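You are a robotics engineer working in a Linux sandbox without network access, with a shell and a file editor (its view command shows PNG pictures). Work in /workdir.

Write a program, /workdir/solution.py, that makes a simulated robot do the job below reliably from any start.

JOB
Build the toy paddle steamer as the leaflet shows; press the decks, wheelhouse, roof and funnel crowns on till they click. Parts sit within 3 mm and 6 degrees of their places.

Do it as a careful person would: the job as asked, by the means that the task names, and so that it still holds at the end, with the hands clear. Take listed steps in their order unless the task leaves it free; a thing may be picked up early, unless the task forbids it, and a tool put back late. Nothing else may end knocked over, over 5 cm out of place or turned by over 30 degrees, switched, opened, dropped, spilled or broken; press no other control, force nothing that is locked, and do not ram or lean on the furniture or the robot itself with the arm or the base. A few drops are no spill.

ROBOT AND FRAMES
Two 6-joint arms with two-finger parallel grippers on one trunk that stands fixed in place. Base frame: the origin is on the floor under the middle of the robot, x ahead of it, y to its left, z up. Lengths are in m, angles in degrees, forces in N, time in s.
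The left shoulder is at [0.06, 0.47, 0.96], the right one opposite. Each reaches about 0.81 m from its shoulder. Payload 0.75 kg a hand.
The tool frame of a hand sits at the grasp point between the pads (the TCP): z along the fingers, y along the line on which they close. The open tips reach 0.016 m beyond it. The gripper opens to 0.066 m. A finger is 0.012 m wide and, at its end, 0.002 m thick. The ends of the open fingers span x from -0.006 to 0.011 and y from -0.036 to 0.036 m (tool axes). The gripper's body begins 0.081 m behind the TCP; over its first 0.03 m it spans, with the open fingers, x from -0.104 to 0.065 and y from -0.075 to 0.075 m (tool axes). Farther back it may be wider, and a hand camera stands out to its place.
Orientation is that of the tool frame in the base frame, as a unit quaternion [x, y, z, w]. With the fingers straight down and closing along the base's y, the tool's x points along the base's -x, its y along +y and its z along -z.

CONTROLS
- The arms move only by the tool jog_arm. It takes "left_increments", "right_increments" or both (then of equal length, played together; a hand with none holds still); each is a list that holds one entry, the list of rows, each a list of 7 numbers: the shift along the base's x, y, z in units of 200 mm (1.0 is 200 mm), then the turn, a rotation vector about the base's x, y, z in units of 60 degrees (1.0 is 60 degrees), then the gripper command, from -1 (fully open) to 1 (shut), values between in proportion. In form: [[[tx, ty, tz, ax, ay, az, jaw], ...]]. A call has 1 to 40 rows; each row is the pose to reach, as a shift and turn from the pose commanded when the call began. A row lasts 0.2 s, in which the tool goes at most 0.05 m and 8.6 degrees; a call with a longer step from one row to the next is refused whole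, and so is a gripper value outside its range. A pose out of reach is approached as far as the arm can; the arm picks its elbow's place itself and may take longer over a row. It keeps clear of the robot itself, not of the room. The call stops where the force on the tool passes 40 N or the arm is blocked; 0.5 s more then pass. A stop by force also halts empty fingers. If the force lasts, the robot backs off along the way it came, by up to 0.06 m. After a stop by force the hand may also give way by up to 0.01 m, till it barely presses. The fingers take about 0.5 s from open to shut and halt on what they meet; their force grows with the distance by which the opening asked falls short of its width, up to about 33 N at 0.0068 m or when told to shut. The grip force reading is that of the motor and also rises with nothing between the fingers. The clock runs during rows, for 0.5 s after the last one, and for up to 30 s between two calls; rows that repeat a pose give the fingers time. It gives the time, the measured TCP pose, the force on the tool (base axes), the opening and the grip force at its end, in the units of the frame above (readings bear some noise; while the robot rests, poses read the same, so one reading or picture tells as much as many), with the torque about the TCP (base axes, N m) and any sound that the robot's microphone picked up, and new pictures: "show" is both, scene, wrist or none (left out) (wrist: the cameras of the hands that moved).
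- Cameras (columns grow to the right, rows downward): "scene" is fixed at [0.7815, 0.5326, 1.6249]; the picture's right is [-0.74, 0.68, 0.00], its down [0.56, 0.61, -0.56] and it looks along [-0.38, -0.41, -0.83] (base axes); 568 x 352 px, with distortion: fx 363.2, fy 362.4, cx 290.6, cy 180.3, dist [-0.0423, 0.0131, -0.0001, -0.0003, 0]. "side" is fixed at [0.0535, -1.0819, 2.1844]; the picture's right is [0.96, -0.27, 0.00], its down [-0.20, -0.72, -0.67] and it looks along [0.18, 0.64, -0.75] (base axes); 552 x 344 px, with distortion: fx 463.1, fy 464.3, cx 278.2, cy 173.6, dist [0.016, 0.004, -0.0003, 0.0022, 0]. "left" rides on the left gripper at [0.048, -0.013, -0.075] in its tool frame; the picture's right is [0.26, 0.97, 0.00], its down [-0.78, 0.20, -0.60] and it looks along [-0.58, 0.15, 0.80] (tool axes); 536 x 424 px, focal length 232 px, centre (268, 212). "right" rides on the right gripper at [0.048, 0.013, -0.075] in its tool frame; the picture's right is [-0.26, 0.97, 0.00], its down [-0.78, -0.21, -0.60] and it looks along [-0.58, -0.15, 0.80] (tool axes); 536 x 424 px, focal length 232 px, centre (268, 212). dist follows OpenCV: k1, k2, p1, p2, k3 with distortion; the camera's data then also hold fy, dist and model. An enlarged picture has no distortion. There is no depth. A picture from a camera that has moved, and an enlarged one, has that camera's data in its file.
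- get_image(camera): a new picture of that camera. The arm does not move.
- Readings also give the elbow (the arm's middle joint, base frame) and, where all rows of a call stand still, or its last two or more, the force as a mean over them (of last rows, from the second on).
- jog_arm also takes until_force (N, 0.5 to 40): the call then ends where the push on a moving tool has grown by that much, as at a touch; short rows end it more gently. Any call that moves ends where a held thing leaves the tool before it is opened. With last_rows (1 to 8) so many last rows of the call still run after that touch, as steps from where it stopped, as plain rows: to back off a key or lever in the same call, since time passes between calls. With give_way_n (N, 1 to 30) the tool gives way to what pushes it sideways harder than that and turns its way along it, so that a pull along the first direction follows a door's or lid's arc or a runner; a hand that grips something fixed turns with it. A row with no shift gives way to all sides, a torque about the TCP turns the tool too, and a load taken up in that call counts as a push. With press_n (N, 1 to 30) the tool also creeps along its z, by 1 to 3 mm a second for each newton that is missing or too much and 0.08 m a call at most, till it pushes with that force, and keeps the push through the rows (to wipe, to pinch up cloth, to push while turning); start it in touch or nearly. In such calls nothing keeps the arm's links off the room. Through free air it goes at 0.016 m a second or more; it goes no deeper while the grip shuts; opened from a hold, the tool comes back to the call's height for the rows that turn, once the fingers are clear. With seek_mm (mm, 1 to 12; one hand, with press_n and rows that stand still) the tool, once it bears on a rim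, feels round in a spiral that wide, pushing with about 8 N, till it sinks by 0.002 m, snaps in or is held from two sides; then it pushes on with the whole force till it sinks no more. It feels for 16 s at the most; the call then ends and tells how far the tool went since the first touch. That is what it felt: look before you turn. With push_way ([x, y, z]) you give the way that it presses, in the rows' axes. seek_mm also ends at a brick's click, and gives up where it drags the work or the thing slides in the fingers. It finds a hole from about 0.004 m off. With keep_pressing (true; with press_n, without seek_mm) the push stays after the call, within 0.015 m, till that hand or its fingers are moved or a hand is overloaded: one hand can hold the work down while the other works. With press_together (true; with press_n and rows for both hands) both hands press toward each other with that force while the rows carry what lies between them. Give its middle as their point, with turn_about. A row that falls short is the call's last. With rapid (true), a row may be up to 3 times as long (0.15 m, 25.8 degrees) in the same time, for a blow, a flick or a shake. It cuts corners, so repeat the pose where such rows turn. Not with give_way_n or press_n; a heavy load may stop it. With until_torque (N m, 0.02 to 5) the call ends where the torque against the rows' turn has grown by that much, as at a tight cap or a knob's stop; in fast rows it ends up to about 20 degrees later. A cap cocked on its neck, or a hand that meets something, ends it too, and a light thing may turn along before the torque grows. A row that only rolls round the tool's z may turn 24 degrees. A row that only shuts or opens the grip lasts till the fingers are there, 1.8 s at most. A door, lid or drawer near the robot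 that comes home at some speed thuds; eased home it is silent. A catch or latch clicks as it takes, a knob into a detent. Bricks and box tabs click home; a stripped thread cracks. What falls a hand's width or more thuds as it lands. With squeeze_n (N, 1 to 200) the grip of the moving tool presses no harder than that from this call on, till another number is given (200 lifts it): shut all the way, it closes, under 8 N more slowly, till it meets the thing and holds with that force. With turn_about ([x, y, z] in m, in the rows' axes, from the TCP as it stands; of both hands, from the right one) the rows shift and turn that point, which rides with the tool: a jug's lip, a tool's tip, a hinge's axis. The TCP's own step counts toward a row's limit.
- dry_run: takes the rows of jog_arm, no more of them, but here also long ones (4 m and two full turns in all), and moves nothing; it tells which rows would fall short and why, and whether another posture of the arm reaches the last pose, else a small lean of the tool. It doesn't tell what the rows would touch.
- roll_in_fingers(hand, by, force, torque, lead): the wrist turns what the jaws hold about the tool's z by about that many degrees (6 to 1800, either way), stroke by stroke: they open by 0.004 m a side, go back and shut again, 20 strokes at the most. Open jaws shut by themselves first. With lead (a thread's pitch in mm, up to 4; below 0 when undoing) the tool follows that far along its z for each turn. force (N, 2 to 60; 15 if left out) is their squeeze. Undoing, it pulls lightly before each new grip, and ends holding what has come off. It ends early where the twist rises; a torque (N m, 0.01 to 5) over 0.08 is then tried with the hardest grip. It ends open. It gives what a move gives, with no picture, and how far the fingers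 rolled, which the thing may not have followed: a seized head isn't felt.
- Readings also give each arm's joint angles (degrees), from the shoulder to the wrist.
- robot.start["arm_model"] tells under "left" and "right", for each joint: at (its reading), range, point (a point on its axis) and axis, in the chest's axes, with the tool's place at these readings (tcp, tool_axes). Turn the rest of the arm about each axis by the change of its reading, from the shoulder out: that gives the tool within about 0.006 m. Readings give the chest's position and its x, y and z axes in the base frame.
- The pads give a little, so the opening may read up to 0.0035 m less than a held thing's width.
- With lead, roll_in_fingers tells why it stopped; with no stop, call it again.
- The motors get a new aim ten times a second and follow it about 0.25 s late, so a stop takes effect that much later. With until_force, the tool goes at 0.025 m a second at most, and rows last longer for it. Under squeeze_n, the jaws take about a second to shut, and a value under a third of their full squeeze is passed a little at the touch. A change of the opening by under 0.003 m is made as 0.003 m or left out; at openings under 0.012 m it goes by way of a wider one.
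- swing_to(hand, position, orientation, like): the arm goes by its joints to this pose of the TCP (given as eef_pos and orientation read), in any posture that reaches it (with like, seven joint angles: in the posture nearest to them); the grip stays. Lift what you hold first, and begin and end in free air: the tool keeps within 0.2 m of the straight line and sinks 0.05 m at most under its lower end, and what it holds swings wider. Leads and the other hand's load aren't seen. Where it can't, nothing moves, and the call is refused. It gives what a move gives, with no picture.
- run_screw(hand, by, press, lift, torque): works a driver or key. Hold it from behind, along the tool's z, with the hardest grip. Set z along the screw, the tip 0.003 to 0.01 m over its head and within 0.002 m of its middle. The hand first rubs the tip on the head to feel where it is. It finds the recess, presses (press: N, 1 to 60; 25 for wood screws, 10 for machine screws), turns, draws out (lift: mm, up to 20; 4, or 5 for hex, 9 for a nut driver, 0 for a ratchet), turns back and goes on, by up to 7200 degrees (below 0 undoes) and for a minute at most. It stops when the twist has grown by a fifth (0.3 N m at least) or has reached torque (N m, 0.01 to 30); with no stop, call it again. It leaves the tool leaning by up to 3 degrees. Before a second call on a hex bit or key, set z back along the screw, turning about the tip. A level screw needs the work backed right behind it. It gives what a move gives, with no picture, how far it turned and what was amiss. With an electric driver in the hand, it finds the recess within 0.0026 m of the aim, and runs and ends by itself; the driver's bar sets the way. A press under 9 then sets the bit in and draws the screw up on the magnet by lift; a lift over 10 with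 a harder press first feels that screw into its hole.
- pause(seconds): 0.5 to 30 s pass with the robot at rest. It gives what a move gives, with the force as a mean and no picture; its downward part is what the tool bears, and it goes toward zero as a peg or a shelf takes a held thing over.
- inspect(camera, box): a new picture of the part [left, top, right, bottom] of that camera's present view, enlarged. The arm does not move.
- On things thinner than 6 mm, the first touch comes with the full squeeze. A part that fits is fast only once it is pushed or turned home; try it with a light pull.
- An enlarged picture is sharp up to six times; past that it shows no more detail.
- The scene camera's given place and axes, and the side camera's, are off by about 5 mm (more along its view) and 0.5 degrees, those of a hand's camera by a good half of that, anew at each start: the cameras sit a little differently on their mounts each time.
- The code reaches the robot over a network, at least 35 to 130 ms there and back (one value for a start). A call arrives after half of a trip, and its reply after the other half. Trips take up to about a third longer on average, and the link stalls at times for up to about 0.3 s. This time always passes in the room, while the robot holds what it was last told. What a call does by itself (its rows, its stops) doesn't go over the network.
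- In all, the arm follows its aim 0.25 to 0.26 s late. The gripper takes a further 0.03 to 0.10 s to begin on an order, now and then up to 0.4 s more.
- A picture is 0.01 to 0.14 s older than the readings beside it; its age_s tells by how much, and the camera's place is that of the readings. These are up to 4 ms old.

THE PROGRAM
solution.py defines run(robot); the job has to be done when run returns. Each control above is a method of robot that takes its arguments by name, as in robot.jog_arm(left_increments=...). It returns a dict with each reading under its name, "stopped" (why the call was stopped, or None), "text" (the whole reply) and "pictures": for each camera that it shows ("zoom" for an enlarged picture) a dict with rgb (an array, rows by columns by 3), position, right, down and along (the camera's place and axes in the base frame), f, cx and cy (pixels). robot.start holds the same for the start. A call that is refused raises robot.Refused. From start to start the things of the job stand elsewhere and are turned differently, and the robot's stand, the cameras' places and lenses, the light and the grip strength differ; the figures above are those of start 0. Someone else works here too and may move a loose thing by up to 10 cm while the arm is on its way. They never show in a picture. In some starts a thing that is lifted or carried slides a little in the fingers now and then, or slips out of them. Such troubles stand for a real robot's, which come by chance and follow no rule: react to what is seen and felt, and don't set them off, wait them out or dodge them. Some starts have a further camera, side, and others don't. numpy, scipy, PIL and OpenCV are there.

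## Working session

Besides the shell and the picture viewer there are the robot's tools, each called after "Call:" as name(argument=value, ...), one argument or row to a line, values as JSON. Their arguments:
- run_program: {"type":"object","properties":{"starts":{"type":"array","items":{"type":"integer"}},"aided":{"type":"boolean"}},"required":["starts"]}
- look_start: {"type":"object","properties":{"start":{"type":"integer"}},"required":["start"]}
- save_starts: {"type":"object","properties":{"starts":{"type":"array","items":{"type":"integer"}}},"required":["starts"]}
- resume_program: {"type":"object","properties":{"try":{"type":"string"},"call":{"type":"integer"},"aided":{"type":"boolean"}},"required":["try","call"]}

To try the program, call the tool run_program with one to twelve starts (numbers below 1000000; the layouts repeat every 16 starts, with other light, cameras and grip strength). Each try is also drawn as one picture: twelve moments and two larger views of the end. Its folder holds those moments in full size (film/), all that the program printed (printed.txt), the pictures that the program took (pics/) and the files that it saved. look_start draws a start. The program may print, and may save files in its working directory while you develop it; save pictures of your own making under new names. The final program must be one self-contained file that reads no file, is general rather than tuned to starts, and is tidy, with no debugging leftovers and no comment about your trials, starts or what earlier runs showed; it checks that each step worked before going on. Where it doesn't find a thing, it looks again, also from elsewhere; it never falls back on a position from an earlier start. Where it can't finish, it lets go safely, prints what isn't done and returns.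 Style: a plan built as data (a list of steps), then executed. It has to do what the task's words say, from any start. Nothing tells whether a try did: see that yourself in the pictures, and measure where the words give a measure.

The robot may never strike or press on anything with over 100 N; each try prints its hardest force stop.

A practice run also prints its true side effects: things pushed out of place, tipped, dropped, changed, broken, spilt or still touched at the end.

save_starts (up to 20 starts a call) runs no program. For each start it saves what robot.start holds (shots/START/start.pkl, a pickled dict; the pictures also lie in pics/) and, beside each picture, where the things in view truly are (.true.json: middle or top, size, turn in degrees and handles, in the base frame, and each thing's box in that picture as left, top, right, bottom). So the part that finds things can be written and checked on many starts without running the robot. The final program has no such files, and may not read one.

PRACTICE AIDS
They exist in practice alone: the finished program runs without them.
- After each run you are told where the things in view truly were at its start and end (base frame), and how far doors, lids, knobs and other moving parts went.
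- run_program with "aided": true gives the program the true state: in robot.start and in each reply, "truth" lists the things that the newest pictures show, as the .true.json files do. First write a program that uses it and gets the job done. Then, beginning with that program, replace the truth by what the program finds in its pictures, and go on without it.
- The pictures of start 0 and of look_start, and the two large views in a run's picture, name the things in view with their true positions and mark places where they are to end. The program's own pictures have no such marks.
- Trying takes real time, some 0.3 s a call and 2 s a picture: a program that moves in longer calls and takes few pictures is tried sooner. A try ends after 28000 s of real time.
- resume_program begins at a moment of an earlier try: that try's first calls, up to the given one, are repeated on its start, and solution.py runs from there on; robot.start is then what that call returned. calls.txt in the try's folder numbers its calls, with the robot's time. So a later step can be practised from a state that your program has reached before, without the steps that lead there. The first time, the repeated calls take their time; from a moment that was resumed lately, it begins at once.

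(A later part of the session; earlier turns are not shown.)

```bash
cd /workdir && cat src/f_arm.py src/g_bench.py
```

```text
from e_belief import *


# ---------------------------------------------------------------- driving an arm

STIFFNESS = np.array([43, 265, 227, 78, 37, 10.4])              # of the joints, N m per radian
PLAY = np.array([0.27, 0.74, 0.39, 0.05, 0.08, 0.26]) * DEG     # how far a joint trails its command
JITTER = np.array([0.06, 0.14, 0.18, 0.13, 0.2, 0.3]) * DEG     # and how much that scatters
PINCH = np.array([3.1, 0, 15.5]) * MM                           # where the fingertips hold, in the tool
FINGERTIP = np.array([8.2, 0, 17.2]) * MM                       # their corner on the camera's side
WIDEST = 66 * MM
STEADY = dict(give_way_n=30)                                    # the arm tracks small steps best this way


@functools.cache
def finger_pair(gap):
    """The fingers in the tool's frame, this many millimetres apart."""
    tip = (17.2, -1.9, 8.2, 0.06, 1.66), (-40, -21.9, 19.3, 5.5, 27.2)
    root = (-39.9, -22, 23, 5.5, 27), (-48, -26, 28, 6.3, 28), (-57, -27, 29, 7, 28), (-82, -21, 22, 7.5, 28)
    return Shape(*[
        Solid('black', Loft([[(x, sign * (y + gap / 2), z) for x, y in ((x0, y0), (x1, y0), (x1, y1), (x0, y1))]
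                             for z, x0, x1, y0, y1 in levels]), exact=levels is tip)
        for levels in (tip, root) for sign in (1, -1)])


def sag(angles):
    """How far its own weight turns each joint from its command."""
    upper = LINKS[1, 0] * math.cos(angles[1]) + LINKS[1, 2] * math.sin(angles[1])
    fore = LINKS[2, 0] * math.cos(angles[1] + angles[2])
    torque = -2.5 * forward(angles)[1][2] + (0, 15 * upper + 4.5 * fore, 4.5 * fore, 0, 0, 0)
    return torque / STIFFNESS


def stride(twists):
    """How long a move counts as: by its shift or, if that tells more, by its turn."""
    return np.maximum(length(twists[..., :3]), 0.3 * length(twists[..., 3:]))


class Mishap(Exception):
    """Something did not go as planned; the step may be tried again."""


class Arm:
    def __init__(self, robot, belief, side):
        self.robot, self.side = robot, side
        self.shoulder = Node(belief, None, frame(SHOULDERS[side]), spread(7, 4, 4, 0.4, 0.4, 0))
        self.linkage = Linkage(belief, self.shoulder)
        self.tool = Node(belief, self.linkage, at(), spread(0, 0, 0, 0, 0, 0))
        self.read(robot.start)
        mount = inverse(self.reading) @ camera_pose(robot.start['pictures'][side])
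        self.camera = Node(belief, self.tool, mount, spread(2.5, 2.5, 3, 0.2, 0.2, 0.2))
        self.mountings = []
        self.command = self.angles - sag(self.angles)
        self.gap = WIDEST
        self.load = None
        self.clicked = False

    def read(self, reply):
        self.reply, self.opening = reply, reply[f'{self.side}_opening']
        self.touching = reply[f'{self.side}_contact_force'][2] > 6.5
        self.locate(frame(reply[f'{self.side}_eef_pos'], Rotation.from_quat(reply[f'{self.side}_orientation']).as_matrix()))

    def read_picture(self, picture):
        """The arm may have settled since its last reading; a picture's camera pose tells where."""
        self.mountings.append(twist_between(self.camera.base, inverse(self.reading) @ camera_pose(picture)))
        self.locate(camera_pose(picture) @ inverse(nudged(self.camera.base, np.median(self.mountings, 0))))

    def locate(self, reading):
        self.reading, self.angles = reading, joints_for(shifted(reading, -SHOULDERS[self.side]))
        self.suppose(self.angles)

    def suppose(self, angles):
        """Set the arm's model to these joint readings."""
        travel = length(angles - self.linkage.angles)
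        if travel:
            self.tool.fade(min(travel / (20 * DEG), 1), spread(0.3, 0.3, 0.3, 0.1, 0.1, 0.1))
            self.tool.loosen(spread(0.1, 0.1, 0.1, 0.04, 0.04, 0.04))
            self.linkage.angles = angles

    def angles_for(self, poses):
        """The joint readings at which the tool truly has these poses."""
        return joints_for(inverse(self.shoulder.pose) @ poses) - self.linkage.offsets

    def pose_at(self, angles):
        return self.shoulder.pose @ forward(angles + self.linkage.offsets)[0]

    @property
    def fingers(self):
        return finger_pair(round(self.opening / MM * 2) / 2)

    def send(self, commands, **options):
        """Command the joints through these angles, one row each."""
        steps = []
        for before, after in zip([self.command] + commands, commands):
            count = 1 + int(stride(twist_between(forward(before)[0], forward(after)[0])) / (43 * MM))
            steps += list(np.linspace(before, after, count + 1)[1:])
        for first in range(0, len(steps), 40):
            origin, rows = forward(self.command)[0], []
            for command in steps[first:first + 40]:
                twist = twist_between(origin, forward(command)[0])
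                rows.append([*twist[:3] / 0.2, *twist[3:] / (60 * DEG), 1 - 2 * self.gap / WIDEST])
            try:
                self.read(self.robot.jog_arm(**{f'{self.side}_increments': [np.array(rows).tolist()]}, **options))
            except self.robot.Refused as refusal:
                raise Mishap(str(refusal)) from refusal
            self.command = steps[first:first + 40][-1]
            self.clicked |= any(word in str(self.reply.get('heard')) for word in ('snap', 'click'))
            if self.reply['stopped']:
                self.command = self.angles - sag(self.angles) / 2
                raise Mishap(self.reply['stopped'])

    def follow(self, path, speed=0.16, free=True, **options):
        """Take the joints along a path of angles, allowing for their sag and play.

        Where a move through free air ends tells how far the supposed command has drifted.
        """
        path = np.array([self.angles, *path])
        if np.isnan(path).any():
            raise Mishap('a place is out of reach')
        poses = [forward(angles)[0] for angles in path]
        twists = np.array([twist_between(*pair) for pair in zip(poses, poses[1:])])
        rows = np.r_[0, np.cumsum(stride(twists)) / (0.2 * speed)]
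        count = math.ceil(rows[-1] + 0.5)
        times = np.minimum(np.arange(1, count + 1) / (count - 0.5), 1) * rows[-1]
        commands, before = [], self.angles
        lean = np.clip((self.command - self.angles + sag(self.angles)) / PLAY, -0.99, 0.99)
        for angles in np.stack([np.interp(times, rows, column) for column in path.T], 1):
            moving = abs(angles - before) > JITTER / 2
            lean, before = np.where(moving, np.sign(angles - before), lean), np.where(moving, angles, before)
            commands.append(angles - sag(angles) + lean * PLAY)
        self.send(commands + commands[-1:], **options)
        if free:
            lead = self.command - self.angles + sag(self.angles)
            expected = np.where(abs(lean) == 1, lean * PLAY, lead.clip(-PLAY, PLAY))
            self.command = self.command - (lead - expected) * (0.8 if count > 4 else 0.5)

    def slide(self, pose, speed=0.1, free=True):
        """Take the tool straight to a pose."""
        start = self.pose_at(self.angles)
        twist = twist_between(start, pose @ inverse(self.tool.local))
        count = 1 + int(stride(twist) / (8 * MM))
        self.follow([self.angles_for(nudged(start, twist * (k + 1) / count)) for k in range(count)],
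                    speed, free, **STEADY)

    def grip(self, gap, **options):
        self.gap = gap
        self.send([self.command], **STEADY, **options)

    def press(self, force):
        """Bear down at the fingertips with this force; the robot may cut it short."""
        rates = in_axes(self.shoulder.pose[:3, :3]) @ self.linkage.solved()[1]
        torque = -force * (lever(self.tool.pose[:3, :3] @ PINCH) @ rates)[2]
        goal = self.angles - sag(self.angles) + torque / STIFFNESS
        with contextlib.suppress(Mishap):
            self.send(list(np.linspace(self.command, goal, 4)[1:]))
from f_arm import *


# ---------------------------------------------------------------- the things on the table

class Thing(Node):
    def __init__(self, kind, parent, base, covariance):
        super().__init__(parent.belief, parent, base, covariance)
        self.kind, self.shape = kind, kind.shape
        self.riders, self.whole = [], kind.shape

    def take_aboard(self, part):
        """From now on be recognised together with a part that was fitted."""
        pose = inverse(self.pose) @ part.pose
        self.riders.append(part)
        self.whole = Shape(*self.whole.solids, *(solid.moved(pose, part.kind is not WHEEL) for solid in part.shape.solids))

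    @property
    def corners(self):
        return carry(self.pose, self.shape.corners)

    @property
    def middle(self):
        return carry(self.pose, self.shape.middle)

    @property
    def upright(self):
        return abs(self.pose[2, 2]) > 0.95


class View(Picture):
    """A picture together with how the arm stood when it was taken."""

    def __init__(self, picture, wood, arm):
        super().__init__(picture, wood)
        arm.read_picture(picture)
        self.arm, self.angles, self.fingers = arm, arm.angles, arm.fingers

    @property
    def camera(self):
        return self.arm.pose_at(self.angles) @ self.arm.camera.local

    def scene(self, things):
        """The things and the fingers as (shape, pose in the camera's frame)."""
        inward = inverse(self.camera)
        return ([(thing.shape, inward @ thing.pose) for thing in things]
                + [(self.fingers, inverse(self.arm.camera.local))])

    def covers(self, things):
        """For each colour, a generous mask of where the things and the fingers have it."""
        masks = {}
        for shape, pose in self.scene(things):
            for solid in shape.solids:
                corners = carry(pose, solid.body.corners)
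                if corners[:, 2].min() > 0 or shape is self.fingers:
                    polygon = cv2.convexHull(np.rint(self.project(corners)).astype(np.int32))
                    mask = masks.setdefault(solid.colour, np.zeros(self.size[::-1], np.uint8))
                    cv2.polylines(cv2.fillConvexPoly(mask, polygon, 1), [polygon], True, 1, 3 + round(self.focal / 150))
        return masks


GOOD_FIT = 0.58


class Bench:
    """The table, the things on it and the two arms, as far as they are known."""

    def __init__(self, robot):
        self.robot, self.belief = robot, Belief()
        self.table = Node(self.belief, None, at(z=740), spread(0, 0, 10, 0, 0, 0))
        self.arms = [Arm(robot, self.belief, side) for side in SHOULDERS]
        self.wood = {}
        self.things = []
        self.ground = None

    def note(self, *words): pass  # DEV
    def noted_fit(self, *words): pass  # DEV
    @property
    def floor(self):
        return self.table.pose[2, 3]

    def photograph(self, arm, points=None):
        """A picture from the arm's camera, enlarged about these points if any are given."""
        box = None
        if points is not None:
            whole = self.robot.start['pictures'][arm.side]
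            size = np.array(whole['rgb'].shape[1::-1])
            seen = carry(inverse(arm.camera.pose), points)
            pixels = seen[:, :2] / np.maximum(seen[:, 2:], 0.01) * whole['f'] + (whole['cx'], whole['cy'])
            low, high = np.clip([pixels.min(0), pixels.max(0)], 0, size)
            half = size / 2 * np.clip(((high - low + 24) / size).max(), 1 / 6, 1)
            middle = np.clip((low + high) / 2, half, size - half)
            if half[0] < 0.45 * size[0]:
                box = [round(value) for value in (*middle - half, *middle + half)]
        if box:
            picture = self.robot.inspect(camera=arm.side, box=box)['pictures']['zoom']
        else:
            picture = self.robot.get_image(camera=arm.side)['pictures'][arm.side]
        return View(picture, self.wood[arm], arm)

    def measure(self, view, thing, slack=None):
        """Refine a thing's pose from a view; tells how well it fits, or None if it is hidden.

        `slack` is the covariance of a jump that the thing may have made.
        """
        def fitted():
            fit = fit_shape(view, thing.whole, *thing.doubt_from(arm.camera), others)
            return fit if fit and len(fit.outline.local) >= 16 else None

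        arm, others = view.arm, view.scene(other for other in self.things if other not in [thing] + thing.riders)
        arm.suppose(view.angles)
        fit = fitted()
        if fit and slack is not None:
            covariance = self.belief.covariance.copy()
            thing.loosen(slack)
            rival = fitted()
            if rival and rival.quality > GOOD_FIT and rival.closeness > fit.closeness + 0.03 + 8 / len(rival.outline.local):
                self.note('JUMP', thing.kind.name, '%.2f>%.2f' % (rival.quality, fit.quality))  # DEV
                fit = rival
            else:
                self.belief.covariance = covariance
        self.noted_fit(view, thing, fit)  # DEV
        if fit and fit.quality > GOOD_FIT:
            self.belief.absorb(arm.camera, thing, fit.pose, fit.information, fit.pull)
        arm.suppose(arm.angles)
        return fit.quality if fit else None

    def measure_fingers(self, view):
        """Find from the fingers' picture how the camera sits on its hand."""
        arm = view.arm
        fit = fit_shape(view, view.fingers, *arm.tool.doubt_from(arm.camera), [])
        if fit and fit.quality > GOOD_FIT:
            self.belief.absorb(arm.camera, arm.tool, fit.pose, fit.information / 3, fit.pull / 3)
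```

```bash
cd /workdir && cat src/g2_search.py src/i_look.py
```

```text
from g_bench import *


# ---------------------------------------------------------------- searching by colour

LIGHT = {'white', 'pale', 'steel', 'striped'}
ALIKE = {'white': LIGHT, 'pale': LIGHT | {'grey'}, 'steel': LIGHT | {'grey'}, 'striped': LIGHT | {'orange'},
         'grey': LIGHT | {'grey', 'black'}, 'brown': {'brown', 'orange', 'red'}, 'yellow': {'yellow', 'orange'},
         'cream': {'cream', 'yellow'}, 'dusk': set(COLOURS), 'black': set(COLOURS) - {'white', 'cream'}}


@functools.cache
def silhouette(kind, direction, up):
    """Points on a part and just beside it as seen along a direction, their colours and their weights."""
    shape, sight = kind.shape, unit(np.array(direction, float))
    across = np.linalg.svd(sight[None])[2][1:]
    flat = (shape.corners - shape.middle) @ across.T
    step = math.sqrt(ConvexHull(flat).volume / 300)
    margin = max(1, 2.5 * MM / step)
    (u0, v0), (u1, v1) = flat.min(0) - (margin + 1.4) * step, flat.max(0) + (margin + 1.4) * step
    grid = np.moveaxis(np.mgrid[u0:u1:step, v0:v1:step], 0, -1)
    rays = unit(grid @ across + 50 * sight)
    depth, _, colour, normal = cast([(shape, frame(50 * sight - shape.middle))], rays.reshape(-1, 3))
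    depth, colour = depth.reshape(grid.shape[:2]), shaded(colour, normal, up).reshape(grid.shape[:2])
    gap, nearest = ndimage.distance_transform_edt(np.isinf(depth), return_indices=True)
    points = rays * depth[tuple(nearest)][..., None] + shape.middle - 50 * sight
    inside, beside = np.flatnonzero(gap == 0), np.flatnonzero((gap > margin) & (gap <= margin + 1))
    random = np.random.default_rng(0)
    inside, beside = random.permutation(inside)[:110], random.permutation(beside)[:50]
    weights = np.where(colour.ravel()[inside] == 'dusk', 0.4, 1)
    return (np.insert(points.reshape(-1, 3)[np.r_[inside, beside]], 3, 1, 1).T.astype(np.float32),
            np.array([kind.palette.index(name) for name in colour.ravel()[np.r_[inside, beside]]]),
            np.r_[weights / weights.sum(), np.full(len(beside), 1 / len(beside))])


class Clues:
    """What a view says for and against a part's colours at each pixel, known things aside."""

    def __init__(self, view, kind, things):
        self.view, self.kind, self.camera = view, kind, view.camera
        covers = view.covers(things)
        covered = np.any(list(covers.values()), 0)
        self.votes = np.zeros((len(kind.palette), *view.size[::-1] + 2), np.float32)
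        strictness = 1 if kind.colour in ('white', 'pale', 'steel', 'grey', 'black') else 0.4
        wooden = likeness('table', view.hsv)
        against = (0.2 + 0.6 * wooden * (view.hsv[..., 2] > 0.45)) * ~covered
        self.votes[0, 1:-1, 1:-1] = 0.5 * strictness * (wooden - 1) * ~covered
        for index, colour in enumerate(kind.palette[1:], 1):
            like = view.map_of(colour)
            for other in covers.keys() & ALIKE.get(colour, {colour}):
                like[covers[other] > 0] = 0
            self.votes[index, 1:-1, 1:-1] = like - (1 - like) * against
            self.votes[0, 1:-1, 1:-1] = np.minimum(self.votes[0, 1:-1, 1:-1], -1.6 * strictness * like * (colour == kind.colour))

    def score(self, poses):
        """How well (-1 to 1) the view bears out each of these poses."""
        ups = np.rint(poses[:, 2, :3] * (self.kind.colour in METALS)).astype(int)
        poses = inverse(self.camera) @ poses
        middles = poses[:, :3, :3] @ self.kind.shape.middle + poses[:, :3, 3]
        rows = np.flatnonzero(self.view.shows(self.view.project(middles), -100))
        directions = np.rint(4 * np.einsum('ni,nij->nj', unit(middles), poses[:, :3, :3]))[rows].astype(int)
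        keys, scores = np.c_[directions, ups[rows]] @ 9 ** np.arange(6), np.zeros(len(poses))
        lens = np.c_[np.eye(3, 2) * self.view.focal, [*self.view.centre + 1.5, 1]]
        projections = (lens @ poses[:, :3]).swapaxes(0, 1).astype(np.float32)
        for key, first in zip(*np.unique(keys, return_index=True)):
            points, colours, weights = silhouette(self.kind, tuple(directions[first]), tuple(ups[rows[first]]))
            chosen = rows[keys == key]
            across, down, ahead = projections[:, chosen] @ points
            columns, lines = (across / ahead).astype(int), (down / ahead).astype(int)
            places = np.ravel_multi_index((colours, lines, columns), self.votes.shape, mode='clip')
            scores[chosen] = self.votes.take(places) @ weights
        return np.maximum(scores, scores / 4)

    def proposals(self, rotations, spots):
        """The few poses about these spots on the table that this view favours most."""
        shape, eye, floor = self.kind.shape, self.camera[:3, 3], spots[0, 2]
        spots = spots + Z * shape.middle[2]
        pixels = self.view.project(carry(inverse(self.camera), spots))
        shown = self.view.shows(pixels, 0)
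        window = round(1.3 * shape.girth * self.view.focal / (eye[2] - floor))
        density = cv2.blur(self.votes[1, 1:-1, 1:-1].clip(0), (window, window))
        spots = spots[shown][density[tuple(np.rint(pixels[shown]).astype(int).T[::-1])] > 0.1]
        heights = floor - ((shape.corners - shape.middle) @ rotations[:, 2].T).min(0)
        middles = eye + (spots - eye)[:, None] * ((heights - eye[2]) / (spots[:, 2:] - eye[2]))[..., None]
        poses = frame(middles - rotations @ shape.middle, rotations).reshape(-1, 4, 4)
        return leaders(shape, poses, self.score(poses), 8)


def leaders(shape, poses, scores, count):
    """The best poses with a positive score, no two of them at one place."""
    middles, chosen = poses[:, :3, :3] @ shape.middle + poses[:, :3, 3], []
    while len(chosen) < count and (scores > 0).any():
        chosen.append(scores.argmax())
        scores = np.where(length(middles - middles[chosen[-1]]) < 0.7 * shape.radius, 0, scores)
    return poses[chosen]


@functools.cache
def attitudes(kind, ups):
    """The rotations that point one of these directions of a part upward, look-alikes left out."""
    step = np.clip(5 * MM / kind.shape.radius, 10 * DEG, 20 * DEG)
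    return kind.distinct([turn(Z * yaw) @ Rotation.align_vectors([Z], [up])[0].as_matrix()
                          for up in ups for yaw in np.arange(0, math.tau, step)], 0.6 * step)


def polish(clues, pose, deviations):
    """Climb from a pose to the one that all views together favour."""
    middle, random = clues[0].kind.shape.middle, np.random.default_rng(0)
    for scale in (1, 1, 0.7, 0.5, 0.35, 0.25):
        twists = random.standard_normal((120, 6)) * np.sqrt(np.diag(deviations)) * scale
        rotations = Rotation.from_rotvec(twists[:, 3:]).as_matrix() @ pose[:3, :3]
        poses = frame(carry(pose, middle) + twists[:, :3] - rotations @ middle, rotations)
        best = np.argsort(-sum(clue.score(poses) for clue in clues))[:5]
        pose = nudged(pose @ frame(middle), twists[best].mean(0)) @ frame(-middle)
    return pose


def merits(clues, poses):
    """How well the two best views bear out each pose, less what any view holds against it."""
    scores = np.sort([clue.score(poses) for clue in clues], 0)
    return scores[-2:].mean(0) + scores.clip(max=0).sum(0) / 2


def search(clues, ground, floor, ups, lifts, tilt=0):
    """Poses at which the views seem to show a part, with their merits, the best first."""
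    kind, poses, loose = clues[0].kind, [np.zeros((0, 4, 4))], len(ups) > 1
    pitch, margin = 2 * MM + kind.shape.girth / 7, max(2 * kind.shape.girth - 50 * MM, (4 + 20 * loose) * MM)
    spots = np.mgrid[0.15:0.8:pitch, -0.72:0.62:pitch, :1].reshape(3, -1).T + Z * floor
    spots = spots[ground.inland(spots) > -margin - 15 * MM]
    for clue in clues:
        for pose in clue.proposals(attitudes(kind, ups), spots):
            toward = clue.camera[:3, 3] - carry(pose, kind.shape.middle)
            poses.append(shifted(pose, np.outer(lifts, toward / toward[2]) * MM))
    poses = np.concatenate(poses)
    poses, found = poses[ground.inland(carry_all(poses, kind.shape.middle[None])[:, 0]) > -margin], []
    deviations = spread(2.5, 2.5, 2 * (len(lifts) > 1), tilt * loose, tilt * loose, 12 if loose else 6)
    for pose in leaders(kind.shape, poses, merits(clues, poses), 8):
        pose = polish([clue for clue in clues if clue.score(pose[None])[0] > 0], pose, deviations)
        found.append((merits(clues, pose[None])[0], pose))
    return sorted(found, key=lambda pair: -pair[0])


def adopt(bench, clues, poses, covariance, least):
    """Take a found part among the known things, at that one of these poses where its edges fit best, if well enough."""
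    belief, kind = bench.belief, clues[0].kind
    before = best = None, belief.mean, belief.covariance
    for pose, scores in zip(poses, np.transpose([clue.score(poses) for clue in clues])):
        _, belief.mean, belief.covariance = before
        thing = Thing(kind, bench.table, inverse(bench.table.pose) @ pose, covariance)
        fits = (bench.measure(clues[index].view, thing) for index in np.argsort(-scores) if scores[index])
        qualities = list(itertools.islice((quality for quality in fits if quality is not None), 8))
        bench.note('adopt', kind.name, int(pose is not poses[0] and (pose != poses[0]).any()), 'least %.2f' % least, np.round(qualities, 2), thing.pose[:3, 3].round(3), thing.pose[2, :3].round(2))  # DEV
        if qualities and np.mean(qualities[:3]) > least:
            least, best = np.mean(qualities[:3]), (thing, belief.mean, belief.covariance)
    thing, belief.mean, belief.covariance = best
    if thing:
        bench.things.append(thing)
    return thing


def mistaken(bench, view, thing):
    """Whether a close view shows that a part lies another way round than was thought; if so, that is put right."""
    others, scores, poses = [other for other in bench.things if other is not thing], [], []
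    clues, axes = Clues(view, thing.kind, others), in_axes(view.camera[:3, :3])
    doubt = thing.doubt_from(view.arm.camera)[1] + axes.T @ spread(2, 2, 0.5, 0.1, 0.1, 3) @ axes
    for pose in thing.kind.doubles(thing.pose):
        fit = fit_shape(view, thing.shape, inverse(view.camera) @ pose, doubt, view.scene(others))
        poses.append(view.camera @ fit.pose if fit else pose)
        scores.append(fit.quality + clues.score(poses[-1][None])[0] if fit and fit.quality > GOOD_FIT else 0)
    if max(scores) < scores[0] + 0.06:
        return False
    bench.note('MISTAKEN', thing.kind.name, np.round(scores, 2))  # DEV
    thing.put(bench.table, inverse(bench.table.pose) @ poses[np.argmax(scores)], spread(2, 2, 1, 2, 2, 3))
    bench.measure(view, thing)
    return True


STAND_WIDTH, STAND_HEIGHT, STAND_LEAN = 430 * MM, 270 * MM, 30 * DEG


class Ground:
    """Where the table is bare or bears known things, and where the two leaflet stands are."""
    CELL = 4 * MM
    GRID = np.moveaxis(np.mgrid[0:1:CELL, -0.8:0.8:CELL, :1][..., 0], 0, -1)

    def __init__(self, views, things, floor):
        grid, wood, total = self.GRID + Z * floor, 0, 0.004
        for view in views:
            points = carry(inverse(view.camera), grid)
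            seen = ~np.any(list(view.covers(things).values()), 0)
            layers = np.stack([seen, seen * likeness('table', view.hsv) * (view.hsv[..., 2] > 0.35)], -1)
            layers = cv2.remap(layers.astype(np.float32), view.project(points).astype(np.float32), None, cv2.INTER_LINEAR)
            weight = (points[..., 2] > 0.01) * unit(view.camera[:3, 3] - grid)[..., 2] ** 4
            total, wood = total + weight * layers[..., 0], wood + weight * layers[..., 1]
        top = (wood > 0.6 * total) | self.under(thing.corners for thing in things)
        labels = ndimage.label(ndimage.binary_opening(ndimage.binary_closing(top, iterations=2), iterations=4))[0]
        top = labels == 1 + np.bincount(labels.ravel())[1:].argmax()
        top = ndimage.binary_fill_holes(top | ndimage.binary_closing(top, np.ones((3, 3)), 10))
        self.depth = (ndimage.distance_transform_edt(top) - ndimage.distance_transform_edt(~top)) * self.CELL
        self.stands = self.foot_line(2 * wood / total - 1 + 0.004 / total)

    def foot_line(self, woodiness):
        """The middle of the stands' common foot line: the pose at which their outline best parts wood from card."""
        def contrast(poses):
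            return (woodiness[self.cells(carry_all(poses, outside))] - woodiness[self.cells(carry_all(poses, inside))]).sum(-1)

        gaps = np.resize([3, 7, 12, 24], 200)[:, None] * MM
        edge = np.r_[np.linspace(Y, -Y, 160) * STAND_WIDTH, np.linspace(0 * X, 0.12 * X, 40) - Y * STAND_WIDTH]
        outside, inside = (edge + sign * gaps * np.repeat([X, Y], (160, 40), 0) for sign in (-1, 1))
        best = np.array([700, -50, 0])
        for steps in ((12, 25, 2), (3, 12, 0.4), (1, 2, 0.1)):
            tries = best + np.mgrid[-12:13, -12:13, -12:13].reshape(3, -1).T * steps
            rotations = Rotation.from_rotvec(tries * Z * DEG).as_matrix()
            best = tries[contrast(frame(tries * (MM, MM, 0), rotations)).argmax()]
        return at(*best[:2], yaw=best[2])

    def stand_gap(self, points, floor):
        """About how far these points are from the stands; the left one leans away, the right one this way."""
        x, y, z = np.moveaxis(carry(inverse(self.stands), points - Z * floor), -1, 0)
        left = np.maximum(z * math.sin(STAND_LEAN) - x * math.cos(STAND_LEAN), -y)
        right = np.maximum(np.minimum(z / 5, 22 * MM) - x, y)
        return np.max([np.minimum(left, right), abs(y) - STAND_WIDTH, z - STAND_HEIGHT], 0)

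    def under(self, outlines):
        """The cells beneath any of these sets of corners."""
        mask = np.zeros(self.GRID.shape[:2], np.uint8)
        for corners in outlines:
            cv2.fillConvexPoly(mask, cv2.convexHull(np.stack(self.cells(corners)[::-1], -1)), 1)
        return mask > 0

    def inland(self, points):
        """How far within the table's free top these points lie."""
        return self.depth[self.cells(points)]

    def cells(self, points):
        cells = np.rint((points[..., :2] - self.GRID[0, 0, :2]) / self.CELL).astype(np.int32)
        return tuple(np.moveaxis(np.clip(cells, 0, np.int32(self.GRID.shape[:2]) - 1), -1, 0))
from h_plan import *


# ---------------------------------------------------------------- getting about and taking stock

# Places to look from with the left hand (x, y, lean); the right hand has their mirror images.
NEAR_STATIONS = [(0.30, 0.04, 0), (0.27, 0.20, 0), (0.27, 0.36, 0), (0.36, 0.50, 0), (0.38, 0.28, 0)]
FAR_STATIONS = [(0.44, 0.06, 15), (0.52, 0.20, 10), (0.50, 0.36, 0)]
LOOKING_HEIGHT = 0.96
PARKING = (0.3, 0.4, 1.0)
WRIST = -Z * LINKS[5, 0]
SWAY = 12 * MM * np.array([X, -X, Y, -Y])
CRUISING = 62 * MM                              # how high an empty hand passes over the table at least
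PROGRESS = np.linspace(-0.2, 1.2, 85)           # along a route, which dwells at both of its ends
LEDGES = (0, 4, 12, 18, 28, 36, 45, 62, 69)     # heights at which a fallen part may lie (mm)


def stance(arm, x, y, z, lean=0):
    """A pose with the fingers about downward, mirrored for the right arm."""
    side = np.sign(SHOULDERS[arm.side][1])
    return frame((x, side * y, z), turn(-Z * side * 15 * DEG) @ turn(Y * (180 - lean) * DEG))


class Lookout(Bench):
    """A bench whose arms move clear of things and look for them."""

    def __init__(self, robot):
        super().__init__(robot)
        self.fitted = {'table': self.table}
        self.parked = set()
        self.astray = []
        self.random = np.random.default_rng(0)

    def of_kind(self, kind):
        return [thing for thing in self.things if thing.kind is kind]

    @property
    def loose(self):
        return [thing for thing in self.things if thing.kind not in (HULL, RACK) and thing not in self.fitted.values()]

    @property
    def missing(self):
        return [kind for kind in dict.fromkeys(KIT) if len(self.of_kind(kind)) < KIT.count(kind)]

    def relief(self, without=None):
        things = [thing for thing in self.things + self.astray if thing is not without]
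        return Relief([(thing.shape, thing.pose) for thing in things], self.ground, self.floor)

    def detour(self, arm, poses):
        """The poses of a direct route, raised over the things and drawn back from the stands on the way."""
        hand = [HAND_BODY, finger_points(round(max(arm.gap, arm.opening) / MM))]
        hand = np.concatenate(hand + [carry(arm.load.local, skin_points(arm.load.shape))] if arm.load else hand)
        relief, midway = self.relief(arm.load), 1 - 5 * abs(PROGRESS - PROGRESS.clip(0, 1))
        least = 0 if arm.load else CRUISING * np.minimum(length(poses[:, :3, 3] - poses[-1, :3, 3]) / 0.03, 1)
        for retreat in (0, 20, 45, 80, 130):
            path = shifted(poses, np.outer(midway, -retreat * MM * self.ground.stands[:3, 0]))
            points = carry_all(path, hand)
            room = [relief.headroom(points + sway) - 12 * MM for sway in SWAY] + [points[..., 2].min(1) - self.floor - least]
            need = path[:, 2, 3] - np.min(room, 0)
            need = np.minimum(np.maximum.accumulate(need), np.maximum.accumulate(need[::-1])[::-1])
            path[:, 2, 3] = np.maximum(path[:, 2, 3], ndimage.maximum_filter1d(need, 9))
            if self.ground.stand_gap(carry_all(path[midway > 0.99], hand), self.floor).min() > 25 * MM:
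                break
        return path

    def route(self, arm, goal):
        """Joint angles that lead up, across and down to the goal, or to the nearest safe place above it."""
        start, end, shares = arm.pose_at(arm.angles), arm.angles_for(goal), PROGRESS.clip(0, 1)[:, None]
        if np.isnan(end).any():
            raise Mishap('a place is out of reach')
        rotations = np.array([arm.pose_at(angles)[:3, :3] for angles in arm.angles + shares * (end - arm.angles)])
        poses = frame((1 - shares) * carry(start, WRIST) + shares * carry(goal, WRIST) - rotations @ WRIST, rotations)
        poses = self.detour(arm, poses) if self.ground else poses
        wrists = carry_all(poses, WRIST[None])[:, 0] - arm.shoulder.pose[:3, 3]
        poses = shifted(poses, -unit(wrists) * (length(wrists)[:, None] - 0.598).clip(0))
        return arm.angles_for(np.r_[shifted(start, np.linspace(0 * Z, poses[0, :3, 3] - start[:3, 3], 8)), poses])

    def park(self, arm):
        if arm not in self.parked:
            arm.follow(self.route(arm, stance(arm, *PARKING)))
            self.parked.add(arm)

    def travel(self, arm, goal):
        self.park(self.arms[arm is self.arms[0]])
        self.parked.discard(arm)
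        arm.follow(self.route(arm, goal))

    def panorama(self, arm, pose):
        """A wide view from this pose, or from farther off the stands, sharpened where it shows things far away."""
        while self.ground and self.ground.stand_gap(carry(pose, HAND_BODY), self.floor).min() < 45 * MM:
            pose = at(x=-10) @ pose
        self.travel(arm, pose)
        whole = self.robot.get_image(camera=arm.side)['pictures'][arm.side]
        tiles = [(box, self.robot.inspect(camera=arm.side, box=box)['pictures']['zoom'])
                 for box in ([20, 0, 288, 212], [248, 0, 516, 212])]
        view = View(sharpened(whole, tiles), self.wood.setdefault(arm, wood_colour(whole)), arm)
        self.measure_fingers(view)
        return view

    def find_rack(self, views):
        """The rack is as wooden as the table, so it is found from the mast and the ring on it."""
        for mast, ring in zip(self.of_kind(MAST), self.of_kind(RING)):
            x, y = ring.local[:2, 3] - mast.local[:2, 3]
            rack = Thing(RACK, self.table, at(*mast.local[:2, 3] / MM, yaw=math.atan2(y, x) / DEG), spread(3, 3, 0.1, 0.05, 0.05, 2))
            self.things.append(rack)
            for view in views:
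                self.measure(view, rack)
            self.fitted['rack'] = rack

    def find_boat(self, views):
        """Find the hull with all that is fitted to it so far."""
        known = self.fitted.get('hull')
        clues = [Clues(view, Kind('boat', known.whole, 'red') if known else HULL, self.things) for view in views]
        found = [pair for clue in clues for pair in search([clue], self.ground, self.floor, (HULL.up,), (0,))[:1]]
        poses = [pose for _, pose in sorted(found, key=lambda pair: -pair[0])[:4]] + ([known.pose] if known else [])
        poses = np.reshape([HULL.doubles(pose) for pose in poses], (-1, 4, 4))
        if len(poses) and adopt(self, clues, poses, spread(15, 15, 0.1, 0.05, 0.05, 5), GOOD_FIT) and known:
            known.put(self.table, self.things.pop().local, spread(1.5, 1.5, 0.1, 0.05, 0.05, 1))
            self.things += [known] + known.riders

    def find_parts(self, kind, views, ups, lifts, tilt):
        """Look in the views for the missing parts of a kind, resting within `tilt` degrees of these ways up."""
        clues = [Clues(view, kind, self.things) for view in views]
        for merit, pose in search(clues, self.ground, self.floor, ups, lifts, tilt):
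            if kind in self.missing and merit > 0.15:
                poses = kind.doubles(pose)
                poses = poses if ups is kind.rests else poses[poses[:, 2, :3] @ pose[2, :3] > 0.9]
                doubt = spread(4, 4, 0.1 + tilt / 4, tilt, tilt, max(tilt, 5))
                adopt(self, clues, poses, doubt, max(GOOD_FIT, 1.0 - merit))

    def review(self, views):
        """Forget the loose things that are not where they were, and find what is missing."""
        for thing in self.loose:
            near = [view for view in views if length(view.camera[:3, 3] - thing.middle) < 0.4]
            qualities = [quality for view in near if (quality := self.measure(view, thing)) is not None]
            if len(qualities) > 1 and max(qualities) < GOOD_FIT:
                self.note('GONE', thing.kind.name, qualities)  # DEV
                self.things.remove(thing)
        for kind in self.missing:
            if kind is HULL:
                self.find_boat(views)
            elif kind is RACK:
                self.find_rack(views)
            else:
                self.find_parts(kind, views, (kind.up,), kind.lifts, 12 if kind is WHEEL else 3 if any(kind.lifts) else 0.05)
        for lifts, tilt in (((0,), 1), (LEDGES, 12)):
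            for kind in self.missing:
                if kind not in (HULL, RACK):
                    self.find_parts(kind, views, kind.rests, lifts, tilt)

    def take_stock(self):
        """Look over the whole table with both hands and find the kit."""
        views = []
        for arms, stations in ((self.arms[::-1], NEAR_STATIONS), (self.arms, FAR_STATIONS)):
            views += [self.panorama(arm, stance(arm, x, y, LOOKING_HEIGHT, lean)) for arm in arms for x, y, lean in stations]
            self.ground = Ground(views, self.things, self.floor)
        self.find_boat(views)
        self.ground = Ground(views, self.things, self.floor)
        self.review(views)
        self.ground = Ground(views, self.things, self.floor)
        self.note('stock', [kind.name for kind in self.missing], self.floor)  # DEV
        if self.missing:
            self.hunt(np.array([0.45, 0.3, 0]))

    def hunt(self, near):
        """Look from new places, first from close around a point, until nothing is missing."""
        views, (dx, dy) = [], self.random.uniform(-0.025, 0.025, 2)
        for arm in sorted(self.arms, key=lambda arm: stretch(arm, near)):
            arm.gap, y = WIDEST, near[1] * np.sign(SHOULDERS[arm.side][1])
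            close = np.array([[stance(arm, near[0] + ahead + dx / 2, y + aside + dy, self.floor + 0.13, lean) for lean in (0, 15, 30)]
                              for ahead, aside in ((0, 0.07), (-0.05, 0), (0, -0.07))])
            close = [poses[strains.argmin()] for poses, strains in zip(close, strain(arm, close)) if strains.min() < 9]
            far = [stance(arm, x + dx, y + dy, LOOKING_HEIGHT - 0.02, lean) for x, y, lean in NEAR_STATIONS + FAR_STATIONS]
            far = [pose for pose in far if not np.isnan(arm.angles_for(pose)).any()]
            far.sort(key=lambda pose: length((pose[:3, 3] + 0.05 * X - near)[:2]))
            for group in (close + far[:2], far[2:]):
                views += [self.panorama(arm, pose) for pose in group]
                self.review(views)
                self.note('hunt', [kind.name for kind in self.missing])  # DEV
                if not self.missing:
                    return
```

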